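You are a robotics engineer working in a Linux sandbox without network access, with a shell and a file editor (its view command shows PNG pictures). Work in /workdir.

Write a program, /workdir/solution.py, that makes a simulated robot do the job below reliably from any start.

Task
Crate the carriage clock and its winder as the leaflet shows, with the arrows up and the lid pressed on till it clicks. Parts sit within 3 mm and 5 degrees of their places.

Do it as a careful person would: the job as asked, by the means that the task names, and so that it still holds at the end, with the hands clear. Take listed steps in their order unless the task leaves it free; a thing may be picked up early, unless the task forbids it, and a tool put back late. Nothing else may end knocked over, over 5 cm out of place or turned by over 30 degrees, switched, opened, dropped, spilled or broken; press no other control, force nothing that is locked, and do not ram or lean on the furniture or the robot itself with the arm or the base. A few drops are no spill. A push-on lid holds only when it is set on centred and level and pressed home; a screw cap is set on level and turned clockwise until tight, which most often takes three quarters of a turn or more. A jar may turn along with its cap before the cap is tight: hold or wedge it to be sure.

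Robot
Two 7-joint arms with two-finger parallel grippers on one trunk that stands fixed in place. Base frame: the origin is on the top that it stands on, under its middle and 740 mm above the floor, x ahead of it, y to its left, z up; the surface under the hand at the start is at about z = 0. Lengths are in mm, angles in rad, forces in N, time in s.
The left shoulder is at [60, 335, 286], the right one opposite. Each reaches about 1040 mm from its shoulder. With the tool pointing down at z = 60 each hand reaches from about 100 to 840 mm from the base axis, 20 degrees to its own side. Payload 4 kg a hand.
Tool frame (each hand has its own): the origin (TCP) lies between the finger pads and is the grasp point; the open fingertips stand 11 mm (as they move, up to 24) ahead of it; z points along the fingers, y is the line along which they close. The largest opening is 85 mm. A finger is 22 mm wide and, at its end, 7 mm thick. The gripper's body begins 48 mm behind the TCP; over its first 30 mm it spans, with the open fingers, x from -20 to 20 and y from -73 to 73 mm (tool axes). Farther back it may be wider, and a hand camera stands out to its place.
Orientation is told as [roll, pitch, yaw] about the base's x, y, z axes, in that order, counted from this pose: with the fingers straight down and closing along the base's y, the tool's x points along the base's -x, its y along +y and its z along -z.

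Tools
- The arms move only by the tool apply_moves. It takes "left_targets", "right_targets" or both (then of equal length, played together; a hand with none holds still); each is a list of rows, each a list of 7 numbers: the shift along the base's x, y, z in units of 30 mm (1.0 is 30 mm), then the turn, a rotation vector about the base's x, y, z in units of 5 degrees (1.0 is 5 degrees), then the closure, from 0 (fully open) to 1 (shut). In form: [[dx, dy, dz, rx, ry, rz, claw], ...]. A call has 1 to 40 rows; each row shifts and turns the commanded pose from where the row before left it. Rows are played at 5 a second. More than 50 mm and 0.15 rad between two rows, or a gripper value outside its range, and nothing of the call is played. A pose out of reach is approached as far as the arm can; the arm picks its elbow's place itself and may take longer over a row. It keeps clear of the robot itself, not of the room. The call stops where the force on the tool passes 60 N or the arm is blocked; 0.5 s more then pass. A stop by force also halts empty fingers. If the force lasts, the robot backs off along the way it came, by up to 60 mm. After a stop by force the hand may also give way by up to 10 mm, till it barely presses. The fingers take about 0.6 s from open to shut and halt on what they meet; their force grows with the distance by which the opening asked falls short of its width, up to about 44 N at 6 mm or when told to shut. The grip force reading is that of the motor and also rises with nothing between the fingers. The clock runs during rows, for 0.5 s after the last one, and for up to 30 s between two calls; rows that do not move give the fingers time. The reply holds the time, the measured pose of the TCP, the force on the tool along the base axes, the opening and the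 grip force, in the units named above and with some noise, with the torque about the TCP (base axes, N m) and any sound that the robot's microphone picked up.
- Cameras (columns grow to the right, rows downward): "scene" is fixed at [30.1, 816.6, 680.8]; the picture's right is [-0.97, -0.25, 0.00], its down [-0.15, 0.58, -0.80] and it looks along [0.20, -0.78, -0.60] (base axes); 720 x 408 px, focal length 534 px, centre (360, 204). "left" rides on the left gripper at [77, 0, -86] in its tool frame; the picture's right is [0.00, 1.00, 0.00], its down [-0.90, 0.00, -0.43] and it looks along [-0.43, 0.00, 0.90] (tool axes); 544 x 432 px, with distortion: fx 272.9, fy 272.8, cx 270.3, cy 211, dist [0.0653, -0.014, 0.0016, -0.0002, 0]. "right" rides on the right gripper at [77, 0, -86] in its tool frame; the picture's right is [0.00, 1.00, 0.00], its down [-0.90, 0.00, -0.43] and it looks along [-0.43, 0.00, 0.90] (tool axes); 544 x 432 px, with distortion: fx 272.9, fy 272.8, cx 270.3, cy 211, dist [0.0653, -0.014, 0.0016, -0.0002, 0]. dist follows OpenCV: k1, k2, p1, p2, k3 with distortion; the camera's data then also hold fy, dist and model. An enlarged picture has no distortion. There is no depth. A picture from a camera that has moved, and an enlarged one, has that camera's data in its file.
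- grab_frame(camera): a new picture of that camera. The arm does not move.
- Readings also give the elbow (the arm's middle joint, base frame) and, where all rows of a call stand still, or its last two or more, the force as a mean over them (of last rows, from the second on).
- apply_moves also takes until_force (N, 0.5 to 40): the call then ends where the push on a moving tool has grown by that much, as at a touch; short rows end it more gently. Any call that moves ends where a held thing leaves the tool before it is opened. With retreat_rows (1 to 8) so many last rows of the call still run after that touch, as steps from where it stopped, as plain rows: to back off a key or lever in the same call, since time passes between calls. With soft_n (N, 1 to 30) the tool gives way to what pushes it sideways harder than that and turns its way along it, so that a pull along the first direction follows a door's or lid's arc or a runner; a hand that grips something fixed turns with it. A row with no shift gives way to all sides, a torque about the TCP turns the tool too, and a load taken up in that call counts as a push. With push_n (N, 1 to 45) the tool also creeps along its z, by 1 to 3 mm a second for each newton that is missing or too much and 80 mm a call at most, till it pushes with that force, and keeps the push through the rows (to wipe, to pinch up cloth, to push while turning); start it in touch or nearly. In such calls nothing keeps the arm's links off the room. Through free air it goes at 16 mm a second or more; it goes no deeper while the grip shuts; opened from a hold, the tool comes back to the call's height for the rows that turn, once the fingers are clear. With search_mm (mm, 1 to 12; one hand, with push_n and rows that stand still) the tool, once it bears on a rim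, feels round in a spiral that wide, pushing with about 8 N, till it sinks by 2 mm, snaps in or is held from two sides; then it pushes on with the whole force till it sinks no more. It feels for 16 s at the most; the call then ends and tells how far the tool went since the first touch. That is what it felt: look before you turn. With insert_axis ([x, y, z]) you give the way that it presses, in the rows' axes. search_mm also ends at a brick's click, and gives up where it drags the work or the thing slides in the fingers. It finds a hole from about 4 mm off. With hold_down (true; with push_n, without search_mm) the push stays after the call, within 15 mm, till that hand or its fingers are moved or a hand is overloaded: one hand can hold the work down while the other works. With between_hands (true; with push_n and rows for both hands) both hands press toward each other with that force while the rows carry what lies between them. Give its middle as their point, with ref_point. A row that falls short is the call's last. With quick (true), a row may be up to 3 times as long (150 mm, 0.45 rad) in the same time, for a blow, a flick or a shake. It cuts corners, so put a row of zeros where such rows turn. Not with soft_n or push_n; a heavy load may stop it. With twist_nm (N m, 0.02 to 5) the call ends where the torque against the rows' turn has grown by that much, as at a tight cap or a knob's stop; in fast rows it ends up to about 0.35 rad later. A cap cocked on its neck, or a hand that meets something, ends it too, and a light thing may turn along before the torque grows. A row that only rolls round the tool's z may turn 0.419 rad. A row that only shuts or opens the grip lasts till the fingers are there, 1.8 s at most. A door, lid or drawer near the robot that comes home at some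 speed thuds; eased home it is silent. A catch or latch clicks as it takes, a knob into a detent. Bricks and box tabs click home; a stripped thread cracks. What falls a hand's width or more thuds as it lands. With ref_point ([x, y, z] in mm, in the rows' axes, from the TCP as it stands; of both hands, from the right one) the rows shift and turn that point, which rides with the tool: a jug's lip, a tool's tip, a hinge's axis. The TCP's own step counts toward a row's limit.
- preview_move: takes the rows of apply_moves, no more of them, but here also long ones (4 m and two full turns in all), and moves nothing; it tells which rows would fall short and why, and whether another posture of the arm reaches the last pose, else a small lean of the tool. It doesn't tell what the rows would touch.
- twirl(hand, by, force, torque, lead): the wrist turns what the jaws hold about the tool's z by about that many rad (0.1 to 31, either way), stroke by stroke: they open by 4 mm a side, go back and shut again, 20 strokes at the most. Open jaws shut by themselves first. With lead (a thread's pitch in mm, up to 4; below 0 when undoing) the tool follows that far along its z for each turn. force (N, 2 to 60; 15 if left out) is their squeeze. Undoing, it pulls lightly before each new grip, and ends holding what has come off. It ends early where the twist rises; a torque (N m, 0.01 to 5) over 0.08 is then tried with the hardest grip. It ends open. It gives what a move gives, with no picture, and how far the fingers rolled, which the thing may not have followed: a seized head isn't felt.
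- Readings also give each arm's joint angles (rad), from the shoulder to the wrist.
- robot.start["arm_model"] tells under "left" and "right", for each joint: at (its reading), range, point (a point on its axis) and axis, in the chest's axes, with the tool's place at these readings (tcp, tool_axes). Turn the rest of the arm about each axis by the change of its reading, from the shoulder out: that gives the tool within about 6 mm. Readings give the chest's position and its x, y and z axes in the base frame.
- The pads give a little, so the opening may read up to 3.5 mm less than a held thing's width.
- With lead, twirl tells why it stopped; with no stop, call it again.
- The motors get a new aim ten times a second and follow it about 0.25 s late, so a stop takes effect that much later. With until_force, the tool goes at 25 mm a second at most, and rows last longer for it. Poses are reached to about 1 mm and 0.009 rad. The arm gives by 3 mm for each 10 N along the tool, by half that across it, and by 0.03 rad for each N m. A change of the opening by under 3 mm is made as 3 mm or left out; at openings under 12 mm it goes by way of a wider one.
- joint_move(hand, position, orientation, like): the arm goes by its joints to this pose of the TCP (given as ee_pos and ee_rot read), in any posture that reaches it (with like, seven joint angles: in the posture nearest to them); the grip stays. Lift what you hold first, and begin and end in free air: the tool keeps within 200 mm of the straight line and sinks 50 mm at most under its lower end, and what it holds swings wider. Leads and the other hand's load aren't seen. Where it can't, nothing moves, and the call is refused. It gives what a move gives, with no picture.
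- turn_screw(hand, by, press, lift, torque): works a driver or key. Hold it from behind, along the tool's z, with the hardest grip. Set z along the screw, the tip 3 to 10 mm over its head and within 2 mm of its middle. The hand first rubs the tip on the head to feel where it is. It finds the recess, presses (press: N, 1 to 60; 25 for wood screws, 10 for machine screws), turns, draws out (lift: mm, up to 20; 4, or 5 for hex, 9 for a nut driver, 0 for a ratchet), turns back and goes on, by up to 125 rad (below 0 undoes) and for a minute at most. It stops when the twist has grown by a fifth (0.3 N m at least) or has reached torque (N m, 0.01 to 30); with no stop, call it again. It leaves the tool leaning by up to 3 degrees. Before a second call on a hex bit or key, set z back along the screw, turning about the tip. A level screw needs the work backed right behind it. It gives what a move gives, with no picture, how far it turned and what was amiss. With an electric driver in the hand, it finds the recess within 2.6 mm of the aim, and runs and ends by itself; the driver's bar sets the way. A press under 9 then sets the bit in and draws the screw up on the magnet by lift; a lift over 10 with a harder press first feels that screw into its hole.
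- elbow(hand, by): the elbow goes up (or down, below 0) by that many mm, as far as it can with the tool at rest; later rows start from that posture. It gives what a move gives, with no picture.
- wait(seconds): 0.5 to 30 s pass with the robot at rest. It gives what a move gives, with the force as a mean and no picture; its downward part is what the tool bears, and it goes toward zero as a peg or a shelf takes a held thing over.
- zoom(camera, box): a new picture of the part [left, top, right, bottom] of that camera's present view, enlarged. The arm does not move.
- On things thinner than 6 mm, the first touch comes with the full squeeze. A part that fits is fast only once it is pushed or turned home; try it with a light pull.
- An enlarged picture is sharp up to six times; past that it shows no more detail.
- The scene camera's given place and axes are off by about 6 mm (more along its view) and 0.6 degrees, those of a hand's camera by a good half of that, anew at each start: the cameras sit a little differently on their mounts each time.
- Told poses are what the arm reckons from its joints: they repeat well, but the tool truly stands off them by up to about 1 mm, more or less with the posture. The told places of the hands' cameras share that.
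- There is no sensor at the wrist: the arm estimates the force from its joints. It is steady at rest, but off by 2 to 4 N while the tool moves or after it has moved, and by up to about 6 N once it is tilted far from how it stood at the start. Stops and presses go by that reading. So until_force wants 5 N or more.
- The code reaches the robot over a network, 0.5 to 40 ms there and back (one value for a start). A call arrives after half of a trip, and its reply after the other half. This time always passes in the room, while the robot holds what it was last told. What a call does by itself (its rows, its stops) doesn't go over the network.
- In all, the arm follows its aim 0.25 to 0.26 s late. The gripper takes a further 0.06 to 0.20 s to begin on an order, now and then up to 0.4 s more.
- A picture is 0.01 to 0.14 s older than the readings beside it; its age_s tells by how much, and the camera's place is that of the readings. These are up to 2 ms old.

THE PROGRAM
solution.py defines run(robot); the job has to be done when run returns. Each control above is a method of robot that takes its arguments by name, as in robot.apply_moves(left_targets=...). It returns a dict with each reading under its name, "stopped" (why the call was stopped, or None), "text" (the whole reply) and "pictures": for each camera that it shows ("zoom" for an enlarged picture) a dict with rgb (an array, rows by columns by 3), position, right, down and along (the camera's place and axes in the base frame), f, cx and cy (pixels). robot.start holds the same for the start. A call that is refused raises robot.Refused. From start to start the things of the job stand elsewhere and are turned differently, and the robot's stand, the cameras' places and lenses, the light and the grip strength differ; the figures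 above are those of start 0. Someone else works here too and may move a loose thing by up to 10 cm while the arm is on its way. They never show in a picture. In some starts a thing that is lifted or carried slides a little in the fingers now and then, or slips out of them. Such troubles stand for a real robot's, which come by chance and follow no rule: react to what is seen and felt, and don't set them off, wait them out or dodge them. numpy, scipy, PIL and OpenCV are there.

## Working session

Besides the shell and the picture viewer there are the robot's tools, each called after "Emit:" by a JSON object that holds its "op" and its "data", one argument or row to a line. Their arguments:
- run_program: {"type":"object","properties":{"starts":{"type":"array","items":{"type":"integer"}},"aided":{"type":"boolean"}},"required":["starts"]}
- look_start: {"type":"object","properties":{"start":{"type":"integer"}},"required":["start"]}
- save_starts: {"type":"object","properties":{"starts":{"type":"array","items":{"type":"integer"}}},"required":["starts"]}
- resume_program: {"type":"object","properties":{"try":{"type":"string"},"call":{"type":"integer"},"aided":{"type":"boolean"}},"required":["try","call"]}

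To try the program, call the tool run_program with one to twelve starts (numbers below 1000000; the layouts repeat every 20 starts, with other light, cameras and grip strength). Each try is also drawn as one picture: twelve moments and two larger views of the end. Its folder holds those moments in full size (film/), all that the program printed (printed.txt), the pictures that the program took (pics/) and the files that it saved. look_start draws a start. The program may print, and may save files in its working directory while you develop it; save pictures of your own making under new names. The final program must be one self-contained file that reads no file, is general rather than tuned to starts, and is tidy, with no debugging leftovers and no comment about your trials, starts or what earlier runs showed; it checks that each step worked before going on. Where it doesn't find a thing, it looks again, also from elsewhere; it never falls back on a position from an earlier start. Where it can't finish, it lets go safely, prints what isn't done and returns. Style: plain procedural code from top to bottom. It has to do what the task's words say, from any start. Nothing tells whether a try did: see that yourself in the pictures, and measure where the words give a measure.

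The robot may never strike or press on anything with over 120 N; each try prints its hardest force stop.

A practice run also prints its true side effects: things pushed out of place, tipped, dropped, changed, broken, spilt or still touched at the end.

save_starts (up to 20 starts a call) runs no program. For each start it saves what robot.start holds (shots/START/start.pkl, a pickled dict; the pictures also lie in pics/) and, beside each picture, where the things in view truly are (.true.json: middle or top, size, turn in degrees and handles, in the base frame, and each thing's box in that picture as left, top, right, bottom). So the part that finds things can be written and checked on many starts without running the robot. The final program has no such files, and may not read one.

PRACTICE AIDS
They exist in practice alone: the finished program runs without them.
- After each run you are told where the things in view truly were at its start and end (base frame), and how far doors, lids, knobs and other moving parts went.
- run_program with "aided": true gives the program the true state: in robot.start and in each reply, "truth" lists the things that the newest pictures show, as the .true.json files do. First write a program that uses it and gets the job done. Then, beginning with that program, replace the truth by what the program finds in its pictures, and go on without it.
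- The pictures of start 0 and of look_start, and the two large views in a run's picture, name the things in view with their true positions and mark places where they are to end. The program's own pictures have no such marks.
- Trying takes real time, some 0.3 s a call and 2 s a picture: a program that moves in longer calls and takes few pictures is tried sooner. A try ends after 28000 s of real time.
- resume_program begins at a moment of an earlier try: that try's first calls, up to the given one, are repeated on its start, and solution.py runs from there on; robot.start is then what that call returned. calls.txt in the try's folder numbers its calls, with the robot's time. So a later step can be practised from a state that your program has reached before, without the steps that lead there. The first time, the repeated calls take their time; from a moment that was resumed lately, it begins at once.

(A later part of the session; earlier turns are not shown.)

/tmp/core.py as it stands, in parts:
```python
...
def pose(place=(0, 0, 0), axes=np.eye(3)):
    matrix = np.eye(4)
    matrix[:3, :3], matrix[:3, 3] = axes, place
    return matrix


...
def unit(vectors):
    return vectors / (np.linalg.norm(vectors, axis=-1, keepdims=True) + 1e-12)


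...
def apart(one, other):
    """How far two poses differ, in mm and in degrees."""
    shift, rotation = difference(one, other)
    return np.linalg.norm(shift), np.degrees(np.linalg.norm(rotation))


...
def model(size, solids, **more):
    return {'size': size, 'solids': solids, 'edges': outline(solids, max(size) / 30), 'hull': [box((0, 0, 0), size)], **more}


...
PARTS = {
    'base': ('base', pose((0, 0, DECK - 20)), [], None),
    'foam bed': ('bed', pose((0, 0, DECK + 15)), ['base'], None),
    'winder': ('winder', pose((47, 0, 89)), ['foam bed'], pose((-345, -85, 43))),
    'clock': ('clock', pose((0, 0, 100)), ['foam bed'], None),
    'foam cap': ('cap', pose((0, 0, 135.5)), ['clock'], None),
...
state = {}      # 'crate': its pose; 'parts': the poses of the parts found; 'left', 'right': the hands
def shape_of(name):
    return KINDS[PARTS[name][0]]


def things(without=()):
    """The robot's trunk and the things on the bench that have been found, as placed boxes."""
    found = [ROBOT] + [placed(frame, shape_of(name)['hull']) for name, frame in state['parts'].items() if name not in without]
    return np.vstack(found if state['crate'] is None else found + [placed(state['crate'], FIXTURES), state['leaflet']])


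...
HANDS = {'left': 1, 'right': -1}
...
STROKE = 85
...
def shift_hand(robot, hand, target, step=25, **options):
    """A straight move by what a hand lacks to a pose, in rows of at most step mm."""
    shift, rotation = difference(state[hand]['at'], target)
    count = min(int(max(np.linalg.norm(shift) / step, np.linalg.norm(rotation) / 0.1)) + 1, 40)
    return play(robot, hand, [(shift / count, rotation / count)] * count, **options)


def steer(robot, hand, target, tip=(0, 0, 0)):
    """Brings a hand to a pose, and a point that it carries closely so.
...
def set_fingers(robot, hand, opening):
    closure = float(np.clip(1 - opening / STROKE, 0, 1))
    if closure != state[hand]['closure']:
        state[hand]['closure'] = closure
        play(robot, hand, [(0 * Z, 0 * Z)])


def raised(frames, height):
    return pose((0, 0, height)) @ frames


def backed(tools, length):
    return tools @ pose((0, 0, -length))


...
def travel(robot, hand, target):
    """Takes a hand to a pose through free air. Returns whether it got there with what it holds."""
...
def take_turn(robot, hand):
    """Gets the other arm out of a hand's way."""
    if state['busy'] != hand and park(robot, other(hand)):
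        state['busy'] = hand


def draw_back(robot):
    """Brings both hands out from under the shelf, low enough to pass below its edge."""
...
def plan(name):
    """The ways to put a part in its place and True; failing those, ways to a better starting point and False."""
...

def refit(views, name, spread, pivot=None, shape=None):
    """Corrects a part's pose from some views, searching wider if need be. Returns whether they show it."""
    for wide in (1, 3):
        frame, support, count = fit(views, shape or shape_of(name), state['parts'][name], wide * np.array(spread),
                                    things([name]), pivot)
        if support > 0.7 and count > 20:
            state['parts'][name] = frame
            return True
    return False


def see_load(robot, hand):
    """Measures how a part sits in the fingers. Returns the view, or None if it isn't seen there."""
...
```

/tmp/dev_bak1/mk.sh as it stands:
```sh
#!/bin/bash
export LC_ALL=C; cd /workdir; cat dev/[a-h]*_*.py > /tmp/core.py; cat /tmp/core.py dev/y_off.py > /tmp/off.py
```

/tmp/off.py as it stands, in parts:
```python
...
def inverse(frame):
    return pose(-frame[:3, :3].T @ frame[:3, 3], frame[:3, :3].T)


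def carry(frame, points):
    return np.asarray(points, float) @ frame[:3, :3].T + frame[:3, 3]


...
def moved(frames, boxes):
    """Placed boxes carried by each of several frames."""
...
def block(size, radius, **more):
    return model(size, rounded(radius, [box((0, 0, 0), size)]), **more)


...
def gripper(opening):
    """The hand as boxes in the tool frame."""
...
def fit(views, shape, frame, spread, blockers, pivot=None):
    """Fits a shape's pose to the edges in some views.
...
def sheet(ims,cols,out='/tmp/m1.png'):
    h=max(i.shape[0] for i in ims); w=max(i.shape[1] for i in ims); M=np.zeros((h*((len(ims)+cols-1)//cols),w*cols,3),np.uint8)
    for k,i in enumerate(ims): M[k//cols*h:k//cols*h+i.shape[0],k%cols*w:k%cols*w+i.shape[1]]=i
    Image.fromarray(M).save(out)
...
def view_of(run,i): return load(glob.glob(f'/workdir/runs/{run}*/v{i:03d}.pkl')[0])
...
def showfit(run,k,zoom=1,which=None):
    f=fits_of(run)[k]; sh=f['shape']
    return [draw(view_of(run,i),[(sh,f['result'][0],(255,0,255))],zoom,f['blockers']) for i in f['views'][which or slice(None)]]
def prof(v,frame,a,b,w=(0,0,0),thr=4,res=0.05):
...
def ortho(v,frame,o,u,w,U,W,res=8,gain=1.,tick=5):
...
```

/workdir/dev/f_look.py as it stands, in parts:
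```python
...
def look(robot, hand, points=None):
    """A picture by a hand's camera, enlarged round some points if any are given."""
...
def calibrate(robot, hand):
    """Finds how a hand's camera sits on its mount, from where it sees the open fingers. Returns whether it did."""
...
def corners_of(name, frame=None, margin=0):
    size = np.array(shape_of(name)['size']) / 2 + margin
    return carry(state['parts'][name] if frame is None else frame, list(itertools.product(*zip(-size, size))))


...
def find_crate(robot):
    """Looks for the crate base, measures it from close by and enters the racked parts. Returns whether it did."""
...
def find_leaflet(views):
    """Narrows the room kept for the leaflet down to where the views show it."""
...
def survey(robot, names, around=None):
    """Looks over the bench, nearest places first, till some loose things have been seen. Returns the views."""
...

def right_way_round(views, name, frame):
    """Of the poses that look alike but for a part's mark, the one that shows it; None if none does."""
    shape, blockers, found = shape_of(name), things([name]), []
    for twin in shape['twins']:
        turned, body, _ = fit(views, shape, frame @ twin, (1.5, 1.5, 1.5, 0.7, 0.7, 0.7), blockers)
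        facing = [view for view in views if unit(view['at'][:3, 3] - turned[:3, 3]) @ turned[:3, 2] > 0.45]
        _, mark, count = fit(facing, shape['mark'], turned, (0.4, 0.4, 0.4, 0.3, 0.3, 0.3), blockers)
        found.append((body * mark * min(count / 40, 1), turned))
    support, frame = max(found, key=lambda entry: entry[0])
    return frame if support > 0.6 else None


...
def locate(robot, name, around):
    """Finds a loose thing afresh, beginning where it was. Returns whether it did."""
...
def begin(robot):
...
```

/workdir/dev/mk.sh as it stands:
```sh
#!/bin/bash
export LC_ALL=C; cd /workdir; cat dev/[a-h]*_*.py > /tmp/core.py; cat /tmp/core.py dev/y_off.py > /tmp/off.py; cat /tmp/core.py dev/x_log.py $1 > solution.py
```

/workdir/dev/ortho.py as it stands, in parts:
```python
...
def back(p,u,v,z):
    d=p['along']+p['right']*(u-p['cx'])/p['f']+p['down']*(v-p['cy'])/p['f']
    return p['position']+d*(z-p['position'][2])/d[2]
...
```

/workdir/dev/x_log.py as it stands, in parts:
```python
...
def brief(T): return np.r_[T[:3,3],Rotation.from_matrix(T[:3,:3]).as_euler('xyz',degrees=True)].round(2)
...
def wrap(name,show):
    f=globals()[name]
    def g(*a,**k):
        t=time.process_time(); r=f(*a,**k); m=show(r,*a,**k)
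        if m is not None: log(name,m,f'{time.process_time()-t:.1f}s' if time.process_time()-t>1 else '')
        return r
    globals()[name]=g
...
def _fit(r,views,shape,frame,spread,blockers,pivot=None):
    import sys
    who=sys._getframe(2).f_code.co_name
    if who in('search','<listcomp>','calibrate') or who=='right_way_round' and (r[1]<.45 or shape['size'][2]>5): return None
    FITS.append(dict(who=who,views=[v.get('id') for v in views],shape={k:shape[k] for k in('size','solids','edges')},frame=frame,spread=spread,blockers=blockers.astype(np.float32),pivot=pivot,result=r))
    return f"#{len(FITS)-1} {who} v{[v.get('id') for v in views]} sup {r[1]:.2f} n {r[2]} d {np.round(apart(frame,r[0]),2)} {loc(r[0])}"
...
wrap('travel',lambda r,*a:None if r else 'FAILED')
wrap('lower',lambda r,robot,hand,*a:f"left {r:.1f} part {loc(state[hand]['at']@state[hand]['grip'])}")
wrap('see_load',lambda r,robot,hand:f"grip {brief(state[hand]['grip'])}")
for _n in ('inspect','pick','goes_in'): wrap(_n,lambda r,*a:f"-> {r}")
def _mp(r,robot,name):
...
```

```bash
cd /workdir; dev/lg 023 . 50; cat > /tmp/s1.py <<'E'
exec(open('/tmp/off.py').read())
ims=[view_of('023',i)['rgb'].astype(np.uint8) for i in (1,2,3)]
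for k in (65,69,72): ims+=showfit('022_start40',k,1,slice(0,1))
sheet(ims,3)
E
python /tmp/s1.py
```

```text
[4 317] apply l [-0.5 -17.1 224.7] F [-0.4, -1.4, 1.8] o 49.3 ['left hand out of reach, approached as far as the arm can: row 11 (row 11: joint 4 at its end (1 is at the shoulder); short by 
[8 324] view 1 0 [140.63 -0.71 127.54]
[10 326] view 2 25 [182.56 1.15 55.2]
[12 328] view 3 50 [187.38 1.17 -25.41]
```

View /tmp/m1.png

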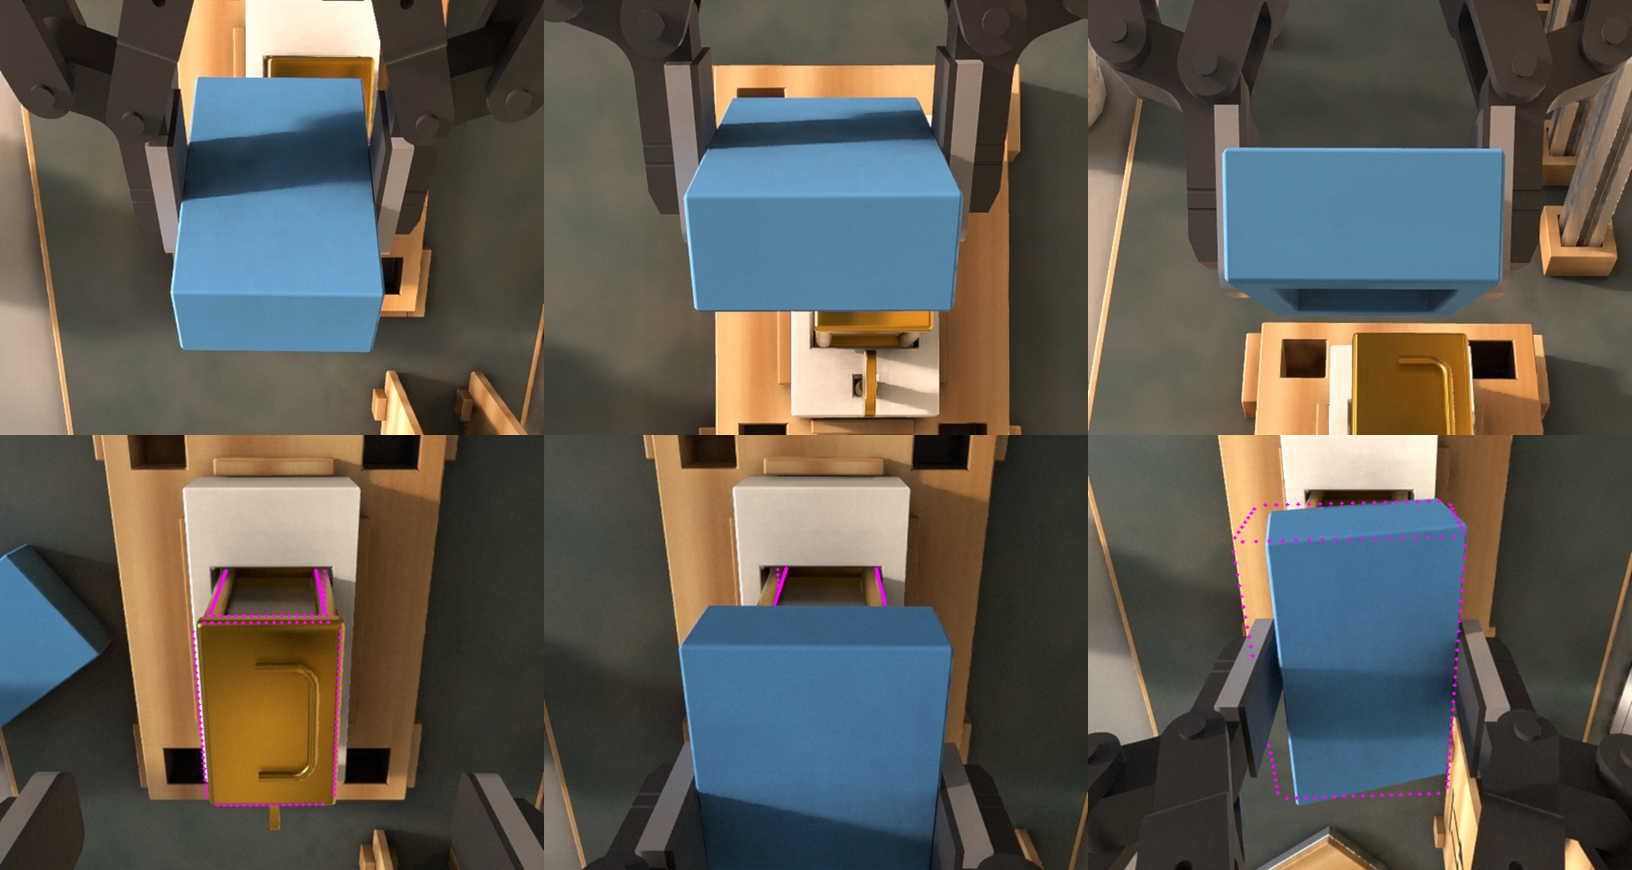

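```bash
cd /workdir; cat > /tmp/s1.py <<'E'
exec(open('/tmp/off.py').read())
vs=[view_of('023',i) for i in (1,2,3)]; st=vs[0]['state']
sh=block((84,49.5,23),.6); B=moved(st['left']['at'][None],gripper(49.5))[0]
fr,s,n=fit(vs,sh,st['parts']['foam cap'],(2,2,2,1,1,1),B); print(s,n)
v=vs[2]; print(carry(inverse(fr),v['at'][:3,3]))
print(prof(v,fr,(20,-30,-11.5),(20,30,-11.5),(5,0,0),3)); print(prof(v,fr,(-48,0,-11.5),(48,0,-11.5),(0,10,0),.5))
sheet([ortho(v,fr,(0,0,-11.5),X,Y,(-50,50),(-30,30),7,1.6)],1)
E
python /tmp/s1.py
```

```text
0.73716015 331
[187.6    1.18 -26.76]
[(-28.05, 23), (-25.6, 41), (-24.05, -129), (-20.35, -5), (-19.95, 5), (-19.4, -4), (-18.7, 8), (-17.25, -48), (-15.25, 5), (-13.9, -28), (-12.45, 11), (-10.8, -6), (-9.45, 7), (-7.6, 10), (-7.2, -5), (-5.1, 8), (-3.8, -7), (-3.3, 7), (-2.7, -7), (-2.2, 5), (-1.35, 6), (-0.95, -8), (0.05, 3), (1.35, -3), (2.65, -5), (3.85, 4), (4.3, -8), (4.9, 4), (5.45, -5), (5.95, 4), (9.55, -6), (10.65, -11), (11.4, -6), (12.65, -7), (14.6, 12), (15.45, -9), (18.2, 77), (19.2, 10), (19.65, -4), (20.65, 5), (21.15, -5), (23.55, 51), (26.05, -6), (26.95, 17), (27.8, -33), (29.2, -4)]
[(-42.3, -3), (-38.7, -4), (-27.0, -8), (-23.85, -8), (-20.25, -3), (-16.95, -2), (-5.55, -1), (2.0, 0), (8.4, 0), (19.0, 1), (24.85, -1), (27.65, 2), (29.6, -4), (33.05, 26), (37.1, -3), (38.9, 1), (43.3, -2), (46.25, 4), (47.7, 13)]
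```

View /tmp/m1.png

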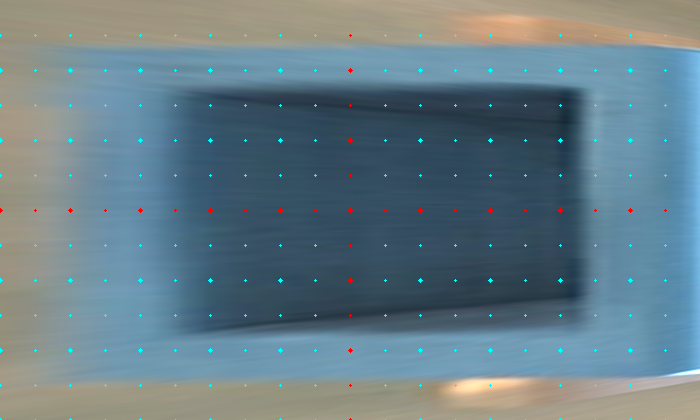

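```bash
cd /workdir; cat > dev/h_work.py <<'E'


# ---------------------------------------------------------------- taking and placing

PROBES = [(r * np.cos(a), r * np.sin(a), 0) for r, count in ((0.6, 4), (1.2, 8)) for a in np.arange(count) * 2 * np.pi / count]


def see_part(robot, hand, name):
    """Corrects the pose of a part that lies before a hand. Returns whether it is seen there."""
    return refit([look(robot, hand, corners_of(name, margin=20))], name, (2, 2, 1, 1, 1, 2.5))


def see_load(robot, hand):
    """Measures how a part sits in the fingers. Returns the view, or None if it isn't seen there."""
    arm = state[hand]
    view, shape = look(robot, hand, corners_of(arm['load'], margin=10)), shape_of(arm['load'])
    if 'soft' in shape:
        squash = 1 - np.abs(arm['grip'][1, :3]).round() * (arm['width'] - arm['opening']) / shape['size']
        shape = model(shape['size'], np.array(shape['solids']) * (*squash, *squash, 1))
    if not refit([view], arm['load'], (1.5, 0.7, 1.5, 1, 2, 1), arm['at'], shape):
        return None
    arm['grip'] = inverse(arm['at']) @ state['parts'][arm['load']]
    return view


def see_site(robot, hand, name, site, spread, views=()):
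    """The crate's frame as the parts that a part goes into show it; the given one if they can't be seen."""
    _, place, mates, _ = PARTS[name]
    shape = {key: np.array([(*carry(PARTS[mate][1], row[:3]), *row[3:]) for mate in mates for row in shape_of(mate)[key]])
             for key in ('solids', 'edges')}
    mouth = raised(site @ place, shape_of(name)['depth'])
    view = look(robot, hand, corners_of(name, mouth, 25)[::2])
    frame, support, count = fit([view, *views], dict(shape, size=(60, 60, 60)), site, (spread, spread, 0.7, 0.15, 0.15, spread / 2),
                                things(mates), pose(corners_of(name, mouth)[::2].mean(0)))
    return frame if support > 0.6 and count > 20 else site


def holding(hand):
    """Whether the fingers stand wider than they were told to, or hold foam, which gives way to them."""
    arm = state[hand]
    return 'soft' in shape_of(arm['load']) or arm['opening'] > STROKE * (1 - arm['closure']) + 0.8


def let_go(robot, hand):
    """Opens the fingers a little and draws them back."""
    arm = state[hand]
    arm['load'] = None
    set_fingers(robot, hand, min(arm['width'] + 8, STROKE))
    shift_hand(robot, hand, backed(arm['at'], 45), step=12)


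def pick(robot, name, hand, grasp, width):
    """Takes a part that lies before the open fingers and lifts it. Returns whether it is held."""
    arm, tool = state[hand], state['parts'][name] @ grasp
    arm['width'] = width
    steer(robot, hand, backed(tool, 32))
    if (not see_part(robot, hand, name) or apart(tool, state['parts'][name] @ grasp)[0] > 3
            or shift_hand(robot, hand, tool, step=4, until_force=12)['stopped']):
        shift_hand(robot, hand, backed(tool, 55))
        return False
    set_fingers(robot, hand, max(width - 10, 0))
    arm.update(load=name, grip=inverse(grasp))
    if holding(hand) and arm['opening'] < width + 4:
        stopped = shift_hand(robot, hand, raised(arm['at'], 45), step=8)['stopped']
        if not stopped and holding(hand) and see_load(robot, hand):
            return True
        if holding(hand):
            lower(robot, hand, (tool @ arm['grip'])[2, 3], 4, 8)
    let_go(robot, hand)
    return False


def lower(robot, hand, height, step, force):
    """Lowers what is held till its middle is at a height or it meets something."""
    arm = state[hand]
    shift_hand(robot, hand, raised(arm['at'], height - state['parts'][arm['load']][2, 3]), step=step, until_force=force)


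def set_down(robot, hand, goal):
    """Carries what is held to a spot, sets it down there and lets go."""
    arm = state[hand]
    if holding(hand) and travel(robot, hand, raised(goal, 30) @ inverse(arm['grip'])) and see_load(robot, hand):
        steer(robot, hand, raised(goal, 24) @ inverse(arm['grip']))
    if holding(hand):
        lower(robot, hand, goal[2, 3] + 6, 4, 8)
        lower(robot, hand, goal[2, 3] - 2, 1, 8)
    let_go(robot, hand)


def goes_in(robot, hand, goal):
    """Lowers what is held into its place in stages. Returns whether it went in without catching or tipping."""
    name = state[hand]['load']
    depth, short = shape_of(name)['depth'], shape_of(name).get('short', 0)
    for height in sorted({max(depth - 5, short), min(short + 4, depth - 5), short}, reverse=True):
        near = state['parts'][name][2, 3] - goal[2, 3] - height < 12
        lower(robot, hand, goal[2, 3] + height, 1 if near else 4, 8 if near else 12)
        if not see_load(robot, hand) or (corners_of(name) - corners_of(name, goal))[::2, 2].max() > height + 2.2:
            return False
    return True


def insert(robot, hand, site, alike, spread):
    """Lines what is held up with its place and lowers it in. Returns the crate's frame as seen there, or None."""
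    arm, name = state[hand], state[hand]['load']
    depth, foot = shape_of(name)['depth'], -Z * shape_of(name)['size'][2] / 2
    offset = bias = np.zeros(3)
    for attempt, probe in enumerate(PROBES):
        for height in (3,) if attempt else (7, 3):
            view = see_load(robot, hand)
            if view is None:
                return None
            site, spread = see_site(robot, hand, name, site, spread, [view]), 0.5
            goal = pose(offset) @ site @ PARTS[name][1] @ alike
            steer(robot, hand, raised(goal, depth + height) @ inverse(arm['grip']), carry(arm['grip'], foot))
        if goes_in(robot, hand, goal):
            return site
        if not holding(hand):
            return None
        lean = state['parts'][name][:3, 2] * (1, 1, 0)      # it tips away from an edge that it has caught on
        if np.linalg.norm(lean) * shape_of(name)['size'][0] > 2:
            offset = bias = bias + 0.6 * unit(lean)
        else:
            offset = bias + site[:3, :3] @ probe
        shift_hand(robot, hand, raised(arm['at'], goal[2, 3] + depth + 8 - state['parts'][name][2, 3]), step=8)
    return None


def in_place(name, site):
    """Whether a part sits where the leaflet wants it."""
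    goals = site @ PARTS[name][1] @ np.array(shape_of(name)['alike'])
    return any(np.linalg.norm(corners_of(name, goal) - corners_of(name), axis=1).max() < 4
               and apart(goal, state['parts'][name])[1] < 4.5 for goal in goals)


def move_part(robot, name):
    """One attempt at taking a part to its place, or to a better starting point.

    Returns 'placed', 'again' (its pose is known), 'lost' (it has to be looked for) or 'stuck'.
    """
    options, final = plan(name)
    shape, site, spread, here = shape_of(name), state['crate'], 1.5, state['parts'][name]
    for hand, grasp, width, opening, goal in options[:24:3]:
        take_turn(robot, hand)
        hover = raised(goal, shape['depth'] + 20)
        if final and shape['size'][1] > 30 and travel(robot, hand, hover @ grasp):
            set_fingers(robot, hand, STROKE)
            site, spread = see_site(robot, hand, name, state['crate'], 2), 0.5
        set_fingers(robot, hand, opening)
        if travel(robot, hand, backed(here @ grasp, 55)):
            break
    else:
        return 'stuck'
    if not see_part(robot, hand, name):
        return 'lost'
    if max(apart(here, state['parts'][name])) > 6:
        return 'again'
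    here = state['parts'][name]
    if not pick(robot, name, hand, grasp, width):
        return 'lost'
    if not final:
        set_down(robot, hand, goal)
        return 'lost'
    arrived = travel(robot, hand, hover @ inverse(state[hand]['grip'])) and holding(hand)
    site = insert(robot, hand, site, inverse(state['crate'] @ PARTS[name][1]) @ goal, spread) if arrived else None
    if site is None:
        set_down(robot, hand, here)
        return 'lost'
    let_go(robot, hand)
    state['parts'][name] = raised(state['parts'][name], -shape.get('short', 0))
    if not see_part(robot, hand, name):
        return 'lost'
    return 'placed' if in_place(name, site) else 'again'


def install(robot, name):
    """Puts a part in its place. Returns whether it is there."""
    outcome = 'lost' if PARTS[name][3] is None else 'again'
    for _ in range(LIMIT):
        if outcome == 'lost' and not locate(robot, name, state['parts'].get(name, state['crate'])[:3, 3]):
            return False
        outcome = move_part(robot, name)
        if outcome in ('placed', 'stuck'):
            break
    return outcome == 'placed'


LIMIT = 3


def run(robot):
    begin(robot)
    draw_back(robot)
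    for hand in HANDS:
        calibrate(robot, hand)
    if not find_crate(robot):
        print('Not done: the crate base was not found.')
        return
    find_leaflet(survey(robot, [name for name in PARTS if name not in state['parts']]))
    for name in list(PARTS)[1:]:
        if not install(robot, name):
            print('Not done:', name)
            return
E
python - <<'E'
def sub(f,a,b,n=1):
    s=open(f).read(); assert s.count(a)>=1,(f,a); open(f,'w').write(s.replace(a,b) if n==0 else s.replace(a,b,n))
sub('dev/f_look.py','def right_way_round','''def refit(views, name, spread, pivot=None, shape=None):
    """Corrects a part's pose from some views, searching wider if need be. Returns whether they show it."""
    for wide in (1, 3):
        frame, support, count = fit(views, shape or shape_of(name), state['parts'][name], wide * np.array(spread),
                                    things([name]), pivot)
        if support > 0.7 and count > 20:
            state['parts'][name] = frame
            return True
    return False


def right_way_round''')
sub('dev/x_log.py',"""wrap('lower',lambda r,robot,hand,*a:f"left {r:.1f} part""","""wrap('lower',lambda r,robot,hand,h,*a:f"to {h:.1f} F {state[hand]['force']} part""")
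sub('dev/x_log.py',"""wrap('see_load',lambda r,robot,hand:f"grip {brief(state[hand]['grip'])}")\n""","")
sub('dev/x_log.py',"who=sys._getframe(2).f_code.co_name","who=sys._getframe(2).f_code.co_name\n    if who=='refit': who=sys._getframe(3).f_code.co_name")
E
bash dev/mk.sh
```

```text
(no output)
```

Emit:
{"op": "run_program", "data": {
  "starts": [40,42,49],
  "aided": true
}}

```text
start 40: the program ran to its end; ended at 1050 s after 867 calls; force stops 0; side effects: none; picture: runs/024_start40/film.png
truly, at the start (base frame, mm): foam bed middle [290.0, 240.0, 29.0], turned -90.0 degrees; carriage clock middle [430.0, 413.0, 50.0], turned 91.0 degrees; clock winder middle [200.0, 375.0, 43.0], turned -90.0 degrees; foam cap middle [152.0, 8.0, 26.0], turned 36.0 degrees; corner post middle [385.0, 200.0, 78.0], turned -90.0 degrees; corner post middle [385.0, 265.0, 78.0], turned -90.0 degrees; corner post middle [385.0, 330.0, 78.0], turned -90.0 degrees; corner post middle [385.0, 395.0, 78.0], turned -90.0 degrees; long panel middle [400.0, -180.0, 61.0], turned -90.0 degrees; short panel middle [400.0, -325.0, 61.0], turned -90.0 degrees; long panel middle [345.0, -180.0, 61.0], turned -90.0 degrees; short panel middle [345.0, -325.0, 61.0], turned -90.0 degrees; crate lid middle [225.0, -333.0, 31.0], turned -139.0 degrees; crate leaflet middle [561.0, 32.0, 133.0], turned -92.0 degrees; crate base middle [285.0, 30.0, 37.0], turned -90.0 degrees; crate job board middle [285.0, 30.0, 15.0], turned -90.0 degrees
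truly, at the end (base frame, mm): foam bed middle [286.0, 31.0, 69.0], turned -90.0 degrees; carriage clock middle [287.0, 30.0, 100.0], turned -90.0 degrees; foam cap middle [287.0, 29.0, 135.0], turned 90.0 degrees; corner post middle [328.0, -42.0, 90.0], turned -90.0 degrees; corner post middle [328.0, 102.0, 90.0], turned -90.0 degrees; corner post middle [242.0, -42.0, 90.0], turned -180.0 degrees; corner post middle [242.0, 102.0, 90.0], turned -180.0 degrees; long panel middle [242.0, 29.0, 101.0], turned -90.0 degrees; long panel middle [328.0, 29.0, 101.0], turned -90.0 degrees; short panel middle [345.0, -325.0, 61.0], turned -90.0 degrees; crate lid middle [225.0, -333.0, 31.0], turned -139.0 degrees; towel middle [272.0, 686.0, 21.0], its own corners [[236.0, 659.0, 3.0], [322.0, 581.0, 3.0], [301.0, 842.0, 5.0], [138.0, 687.0, 4.0]], 30% lying open; crate leaflet middle [561.0, 32.0, 133.0], turned -92.0 degrees; crate base middle [285.0, 30.0, 37.0], turned -90.0 degrees; crate job board middle [285.0, 30.0, 15.0], turned -90.0 degrees
Not done: left panel
bed:p winder:p clock:p cap:p p1:p p2:p p3:p p4:p far:p near:p left:l t 1050

start 42: the program ran to its end; ended at 717 s after 578 calls; force stops 0; side effects: none; picture: runs/024_start42/film.png
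truly, at the start (base frame, mm): foam bed middle [346.0, 306.0, 29.0], turned 126.0 degrees; carriage clock middle [485.0, 382.0, 50.0], turned -100.0 degrees; clock winder middle [250.0, 425.0, 43.0], turned -90.0 degrees; foam cap middle [197.0, 155.0, 26.0], turned 99.0 degrees; corner post middle [435.0, 250.0, 78.0], turned -90.0 degrees; corner post middle [435.0, 315.0, 78.0], turned -90.0 degrees; corner post middle [435.0, 380.0, 78.0], turned -90.0 degrees; corner post middle [435.0, 445.0, 78.0], turned -90.0 degrees; long panel middle [450.0, -130.0, 61.0], turned -90.0 degrees; short panel middle [450.0, -275.0, 61.0], turned -90.0 degrees; long panel middle [395.0, -130.0, 61.0], turned -90.0 degrees; short panel middle [395.0, -275.0, 61.0], turned -90.0 degrees; crate lid middle [239.0, -223.0, 31.0], turned -136.0 degrees; towel middle [322.0, 736.0, 21.0], its own corners [[286.0, 709.0, 3.0], [372.0, 631.0, 3.0], [351.0, 892.0, 5.0], [188.0, 737.0, 4.0]], 30% lying open; crate leaflet middle [615.0, 80.0, 133.0], turned -90.0 degrees; crate base middle [335.0, 80.0, 37.0], turned -90.0 degrees
truly, at the end (base frame, mm): foam bed middle [335.0, 80.0, 69.0], turned -90.0 degrees; carriage clock middle [335.0, 81.0, 100.0], turned -88.0 degrees; clock winder middle [335.0, 32.0, 89.0], turned -90.0 degrees; foam cap middle [336.0, 80.0, 135.0], turned 92.0 degrees; corner post middle [378.0, 8.0, 90.0], turned -90.0 degrees; corner post middle [378.0, 152.0, 90.0], turned -90.0 degrees; corner post middle [292.0, 8.0, 90.0], turned -180.0 degrees; corner post middle [292.0, 152.0, 90.0], turned -180.0 degrees; long panel middle [378.0, 81.0, 101.0], turned -90.0 degrees; crate lid middle [239.0, -223.0, 31.0], turned -135.0 degrees; towel middle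 [322.0, 736.0, 21.0], its own corners [[286.0, 709.0, 3.0], [372.0, 631.0, 3.0], [351.0, 892.0, 5.0], [188.0, 737.0, 4.0]], 30% lying open; crate base middle [335.0, 80.0, 37.0], turned -90.0 degrees; crate job board middle [335.0, 80.0, 15.0], turned -90.0 degrees
Not done: near panel
bed:p winder:p clock:p cap:p p1:p p2:p p3:p p4:p far:p near:l t 717

start 49: the program ran to its end; ended at 684 s after 566 calls; force stops 0; side effects: none; picture: runs/024_start49/film.png
truly, at the start (base frame, mm): foam bed middle [269.0, 308.0, 29.0], turned -4.0 degrees; carriage clock middle [311.0, 415.0, 50.0], turned 90.0 degrees; clock winder middle [200.0, 475.0, 43.0], turned -90.0 degrees; foam cap middle [132.0, 84.0, 26.0], turned -104.0 degrees; corner post middle [385.0, 300.0, 78.0], turned -90.0 degrees; corner post middle [385.0, 365.0, 78.0], turned -90.0 degrees; corner post middle [385.0, 430.0, 78.0], turned -90.0 degrees; corner post middle [385.0, 495.0, 78.0], turned -90.0 degrees; long panel middle [400.0, -80.0, 61.0], turned -90.0 degrees; short panel middle [400.0, -225.0, 61.0], turned -90.0 degrees; long panel middle [345.0, -80.0, 61.0], turned -90.0 degrees; short panel middle [345.0, -225.0, 61.0], turned -90.0 degrees; crate lid middle [135.0, -178.0, 31.0], turned 20.0 degrees; crate base middle [285.0, 130.0, 37.0], turned -90.0 degrees; crate leaflet middle [562.0, 140.0, 133.0], turned -91.0 degrees; crate job board middle [285.0, 130.0, 15.0], turned -90.0 degrees
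truly, at the end (base frame, mm): foam bed middle [285.0, 131.0, 69.0], turned -90.0 degrees; carriage clock middle [286.0, 131.0, 100.0], turned -90.0 degrees; clock winder middle [286.0, 84.0, 89.0], turned -90.0 degrees; foam cap middle [287.0, 131.0, 135.0], turned -90.0 degrees; corner post middle [328.0, 58.0, 90.0], turned -90.0 degrees; corner post middle [328.0, 202.0, 90.0], turned -90.0 degrees; corner post middle [242.0, 58.0, 90.0], turned 180.0 degrees; corner post middle [242.0, 202.0, 90.0], turned 180.0 degrees; long panel middle [400.0, -80.0, 61.0], turned -90.0 degrees; short panel middle [400.0, -225.0, 61.0], turned -90.0 degrees; long panel middle [344.0, -7.0, 84.0], turned -89.0 degrees; short panel middle [345.0, -225.0, 61.0], turned -90.0 degrees; crate lid middle [135.0, -178.0, 31.0], turned 20.0 degrees; orange t-shirt middle [271.0, -470.0, 32.0], its own corners (two of the hem, then the upper outer ends) [[186.0, -485.0, 2.0], [263.0, -467.0, 1.0], [319.0, -569.0, 1.0], [214.0, -397.0, 1.0]], the middle of its top edge [361.0, -498.0, 2.0], 20% lying open; towel middle [272.0, 786.0, 21.0], its own corners [[236.0, 759.0, 3.0], [321.0, 681.0, 3.0], [300.0, 943.0, 5.0], [138.0, 787.0, 4.0]], 30% lying open
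Not done: far panel
bed:p winder:p clock:p cap:p p1:p p2:p p3:p p4:p far:l t 684
```

```bash
cd /workdir; dev/lg 024_start49 "plan far" 28 1 | cut -c1-200; echo;  dev/lg 024_start42 "plan far" 60 | grep -v search | cut -c1-150; echo; dev/lg 024_start40 "plan left" 12 | cut -c1-150; grep -c "goes_in -> False" runs/024*/log.txt
```

```text
[385 450] plan far panel n 24 final True left w 5 o 27.0 slant 0/0 goal [-0 43 101 0 0 0.] 
[386 450] apply l [-72.9 -43.9 192.] F [0.8, -1.0, -2.4] o 28.4 
[387 453] joint l [210.4 60.4 174.8] F [0.9, 0.9, -0.7] o 28.4 
[388 453] fit #118 see_part v[123] sup 1.00 n 92 d [1.09 0.51] [209.66 59.46 61.88 -0.29 0.23 0.35] 
[389 454] apply l [209.3 59.7 153.1] F [1.1, 0.1, 0.6] o 28.4 
[390 455] apply l [210.6 59.3 153.3] F [0.8, 0.7, 0.9] o 28.4 
[391 456] apply l [209.6 60.5 153.1] F [1.1, 0.2, -0.6] o 28.4 
[392 457] apply l [210.7 59.5 152.2] F [0.6, 0.7, 0.9] o 28.4 
[393 458] apply l [210.4 59.9 153.3] F [-1.2, 1.3, -0.4] o 28.4 
[394 458] fit #119 see_part v[124] sup 0.98 n 106 d [0.76 0.1] [210.2 59.32 62.41 -0.21 0.28 0.4] 
[395 461] apply l [208.8 60.2 120.6] F [-1.5, 0.2, -0.3] o 28.4 {'until_force': 12} 
[396 462] apply l [208.8 60.3 120.7] F [-1.4, 0.2, -0.2] o 5.2 
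[397 464] apply l [209.2 59.6 166.3] F [-0.2, 1.5, -1.4] o 4.8 
[398 464] fit #120 see_load v[125] sup 1.00 n 85 d [1.36 0.24] [210.47 59.25 107.59 -0.33 0.08 0.53] 
[398 464] pick -> True 
[399 465] joint l [189.5 -19.6 260.4] F [0.0, -0.6, -1.2] o 4.8 
[400 467] joint l [-1.4 43.1 274.9] F [0.6, 0.1, -1.4] o 4.8 
[401 467] fit #121 see_load v[126] sup 1.00 n 88 d [1.28 0.79] [0.56 42.8 217.06 -0.33 -0.38 0.02] 
[402 467] fit #122 see_site v[127, 126] sup 0.95 n 114 d [1.61 0.31] [-1.32 -0.9 -0.18 0 0.02 0.31] 
[403 468] apply l [-3.1 41.9 260.7] F [1.1, 1.4, 0.0] o 4.8 
[404 468] fit #123 see_load v[128] sup 0.99 n 90 d [1.19 1.17] [-1.02 41.86 203.91 -0.07 -1.15 0.47] 
[405 468] fit #124 see_site v[129, 128] sup 0.94 n 120 d [0.36 0.02] [-1.39 -0.6 -0.37 0.01 0.03 0.29] 
[406 469] apply l [-1.9 42.4 254.9] F [0.2, 1.2, 0.6] o 4.8 
[407 470] apply l [-2.9 42.7 256.] F [0.3, 0.2, -0.4] o 4.8 
[408 471] apply l [-2.3 41.8 255.9] F [0.1, 0.4, -0.7] o 4.8 
[409 472] apply l [-2.6 42.3 255.3] F [1.3, -1.3, -0.8] o 4.8 
[410 474] apply l [-2.7 42.6 255.5] F [0.2, 0.1, -0.5] o 4.8 
[411 476] apply l [-1 42.8 249.6] F [0.5, -0.4, 4.5] o 4.8 {'until_force': 8} 

[381 458] plan far panel n 8 final True left w 5 o 27.0 slant 0/0 goal [0 43 101 0 0 0.] 
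[384 462] fit #115 see_part v[122] sup 1.00 n 102 d [1.67 0.28] [211.44 59.24 61.37 0.06 -0.24 -0.14] 
[390 468] fit #116 see_part v[123] sup 1.00 n 102 d [0.34 0.04] [211.6 59.17 61.66 0.09 -0.26 -0.13] 
[394 473] fit #117 see_load v[124] sup 0.99 n 88 d [0.89 0.52] [211.38 58.76 107.29 -0.07 0.19 0.12] 
[394 473] pick -> True 
[397 476] fit #118 see_load v[125] sup 0.98 n 90 d [1.23 2.15] [0.63 42.38 215.67 -0.47 -1.92 0.29] 
[398 476] fit #119 see_site v[126, 125] sup 0.96 n 114 d [0.4 0.26] [0.04 -0.39 -0.06 0.04 0 -0.25] 
[404 482] fit #120 see_load v[127] sup 0.96 n 90 d [0.85 0.82] [1.34 42.04 202.91 -0.21 -0.9 -0.03] 
[405 482] fit #121 see_site v[128, 127] sup 0.93 n 172 d [0.28 0.09] [-0.16 -0.5 -0.22 0.04 0.05 -0.32] 
[407 486] lower to 190.8 F [-1.2 -1.1 6.2] part [-0.36 42.38 192.72 0.02 0.47 -0.62] 
[408 486] fit #122 see_load v[129] sup 0.90 n 87 d [0.84 0.88] [-1.07 42.78 192.53 0.56 1.17 -0.61] 
[408 486] goes_in -> False 
[410 487] fit #123 see_load v[130] sup 0.93 n 90 d [1.11 0.95] [-2.18 42.71 202.4 0.58 1.77 -0.54] 
[411 487] fit #124 see_site v[131, 130] sup 0.95 n 188 d [0.22 0.09] [-0.33 -0.48 -0.36 0.05 0.11 -0.25] 
[416 493] lower to 190.7 F [-0.7 -0.4 0.8] part [0.98 42.38 191.66 -0.22 -0.18 -0.13] 
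[417 493] fit #125 see_load v[132] sup 0.91 n 90 d [2.5 2.47] [3.41 42.58 191.14 0.05 -2.63 -0.11] 
[417 493] goes_in -> False 
[419 494] fit #126 see_load v[133] sup 0.97 n 90 d [1.55 1.49] [1.31 42.28 203.28 0.22 -1.15 -0.16] 
[420 494] fit #127 see_site v[134, 133] sup 0.96 n 114 d [0.13 0.02] [-0.26 -0.52 -0.46 0.05 0.12 -0.23] 
[425 501] lower to 190.6 F [-0.4 0.5 1.8] part [0.37 41.86 190.18 -0.3 0.05 -0.14] 
[426 501] fit #128 see_load v[135] sup 0.94 n 84 d [0.39 0.36] [0.18 42.1 189.96 0.01 0.23 -0.17] 
[427 506] lower to 119.6 F [0.5 -4.3 3.2] part [1.25 42.1 120.05 0.01 -0.22 -0.17] 
[428 506] fit #129 see_load v[136] sup 0.96 n 27 d [0.88 0.93] [0.42 42.4 120.08 0.41 0.61 -0.09] 
[429 507] lower to 115.6 F [-0.3 -3.6 2.9] part [0.92 42.52 115.68 0.53 0.61 -0.09] 
[430 507] fit #130 see_load v[137] sup 1.00 n 26 d [0.51 0.58] [0.49 42.78 115.69 0.8 1.11 -0.14] 
[430 507] goes_in -> True 
[433 510] fit #131 see_part v[138] sup 0.97 n 31 d [1.46 0.15] [-0.93 42.73 101.03 0.81 1.21 -0.26] 
[433 510] move_part far panel ==> placed 
[433 510] plan near panel n 16 final True left w 5 o 27.0 slant 0/0 goal [-0 -43 101 0 0 0.] 
[436 513] fit #132 see_part v[139] sup 1.00 n 94 d [2.03 0.33] [211.65 113.98 61.61 0.23 -0.23 -0.04] 
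[441 518] fit #133 see_part v[140] sup 1.00 n 102 d [0.35 0.23] [211.73 113.89 61.93 0.08 -0.07 -0.07] 
[445 523] fit #134 see_load v[141] sup 0.99 n 88 d [0.67 0.61] [210.81 113.93 107.33 0.55 0.42 0.09] 
[445 523] pick -> True 
[448 527] fit #135 see_load v[142] sup 0.96 n 85 d [1.03 0.48] [-1.04 -43.27 216.17 -0.44 0.04 0.14] 
[449 527] fit #136 see_site v[143, 142] sup 0.95 n 124 d [0.94 0.17] [0.31 -0.88 -0.13 0.02 0.02 -0.16] 
[455 532] fit #137 see_load v[144] sup 1.00 n 88 d [1.03 1.03] [0.57 -43.66 202.15 0.16 -1.15 -0.28] 
[456 532] fit #138 see_site v[145, 144] sup 0.93 n 104 d [0.26 0.08] [0.15 -0.72 -0.27 0.02 0.03 -0.08] 
[461 539] lower to 190.7 F [-0.5 0.7 0.8] part [0.18 -43.73 190.55 -0.01 -0 0.01] 
[462 539] fit #139 see_load v[146] sup 1.00 n 83 d [0.72 0.56] [-0.39 -43.73 190.11 -0.1 0.54 0.01] 
[463 543] lower to 119.7 F [-1 -1.4 2.1] part [-1.4 -44.39 119.61 -0.16 0.54 0.01] 
[464 543] fit #140 see_load v[147] sup 0.96 n 51 d [0.95 1.88] [-0.58 -44.71 119.23 -0.53 2.38 -0.03] 
[464 543] goes_in -> False 
[466 546] fit #141 see_load v[148] sup 1.00 n 51 d [2.3 0.88] [-2.17 -44.81 204.66 -0.82 3.19 0.06] 
[467 546] fit #142 see_site v[149, 148] sup 0.94 n 120 d [0.33 0.05] [0.2 -1 -0.41 0.02 0.05 -0.13] 
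[469 549] lower to 190.6 F [-0.7 0.1 5.5] part [1.81 -43.74 191.41 -0.09 -0.31 0.1] 
[470 549] fit #143 see_load v[150] sup 0.85 n 39 d [1.36 1.12] [0.64 -43.75 190.72 -0.1 0.81 0.1] 
[471 552] apply l [-3.9 -43.4 223.4] F [-0.4, 2.0, 5.3] o 4.8 {'until_force': 12} STOP ["stopped in row 10 (left hand): the force on the tool changed 
[471 552] lower to 119.6 F [-0.4 2 5.3] part [-4 -43.15 162.42 -0.1 0.75 0.27] 
[472 552] fit #144 see_load v[151] sup 0.56 n 18 d [1.59 1.32] [-3.83 -41.58 162.61 0.43 0.56 1.47] 
[472 552] fit #145 see_load v[151] sup 0.54 n 43 d [6.95 2.55] [-3.62 -37.81 157.99 1.67 0.33 -1.5] 
[472 552] goes_in -> False 
[474 554] fit #146 see_load v[152] sup 0.61 n 18 d [1.13 1.] [-3.61 -42.33 202.24 0.29 1.02 1.25] 
[474 554] fit #147 see_load v[152] sup 0.67 n 43 d [8.96 4.77] [-8.4 -36.72 198.49 2.13 5.37 0.66] 
[477 557] fit #148 see_load v[153] sup 0.81 n 84 d [13.93 10.33] [225.49 115.03 93.61 1.3 -10.44 -0.25] 
[482 564] apply l [208.6 114.2 133.7] F [-0.7, -1.0, 3.2] o 4.8 {'until_force': 8} STOP ["stopped in row 5 (left hand): the force on the tool changed 
[482 564] lower to 67.6 F [-0.7 -1 3.2] part [212.39 114.58 73.03 0.24 -0.13 0.1] 
[483 566] apply l [208.7 114.2 133.6] F [0.1, -0.3, 3.9] o 4.8 {'until_force': 8} STOP ["stopped in row 8 (left hand): the force on the tool changed b
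[483 566] lower to 59.6 F [0.1 -0.3 3.9] part [212.49 114.58 72.93 0.24 -0.13 0.1] 
[485 568] move_part near panel ==> lost 

[584 635] plan left panel n 24 final True right w 5 o 27.0 slant 0/0 goal [-72 0 101 0 0 90.] 
[589 647] fit #182 see_part v[193] sup 1.00 n 59 d [0.93 0.37] [355.27 60.82 61.32 -0.03 -0.37 -0.04] 
[595 652] fit #183 see_part v[194] sup 1.00 n 112 d [0.32 0.1] [355.01 60.65 61.38 -0.09 -0.44 -0.06] 
[599 658] fit #184 see_load v[195] sup 0.97 n 88 d [0.6 0.06] [354.76 60.56 106.84 0.14 -0.53 0.25] 
[599 658] pick -> True 
[602 662] fit #185 see_load v[196] sup 0.96 n 85 d [0.59 0.3] [-71.82 0.42 215.49 -0.43 0.25 90.03] 
[603 662] fit #186 see_site v[197, 196] sup 0.94 n 226 d [0.94 0.07] [0.17 0.79 -0.49 0.04 -0.01 -0.06] 
[607 665] fit #187 see_load v[198] sup 0.94 n 85 d [0.24 0.08] [-71.76 0.84 202.59 -0.01 -0.11 90.05] 
[608 665] fit #188 see_site v[199, 198] sup 0.96 n 217 d [0.64 0.05] [0.16 0.8 -1.13 0.05 0.03 -0.08] 
[613 672] lower to 189.9 F [0.6 -2.1 0.9] part [-71.26 1.04 189.79 -0.01 0 90.05] 
[614 672] fit #189 see_load v[200] sup 0.98 n 81 d [0.01 0.04] [-71.26 1.03 189.78 0.03 0.01 90.07] 
[615 677] lower to 103.9 F [-0.3 -1.6 1.6] part [-71.36 0.63 103.68 -0.08 -0.1 90.07] 
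runs/024_start40/log.txt:31
runs/024_start42/log.txt:10
runs/024_start49/log.txt:12
```

```bash
cd /workdir; dev/vs 024_start42 3 f120 f121 f129 f131 f140 f143
```

```text
(no output)
```

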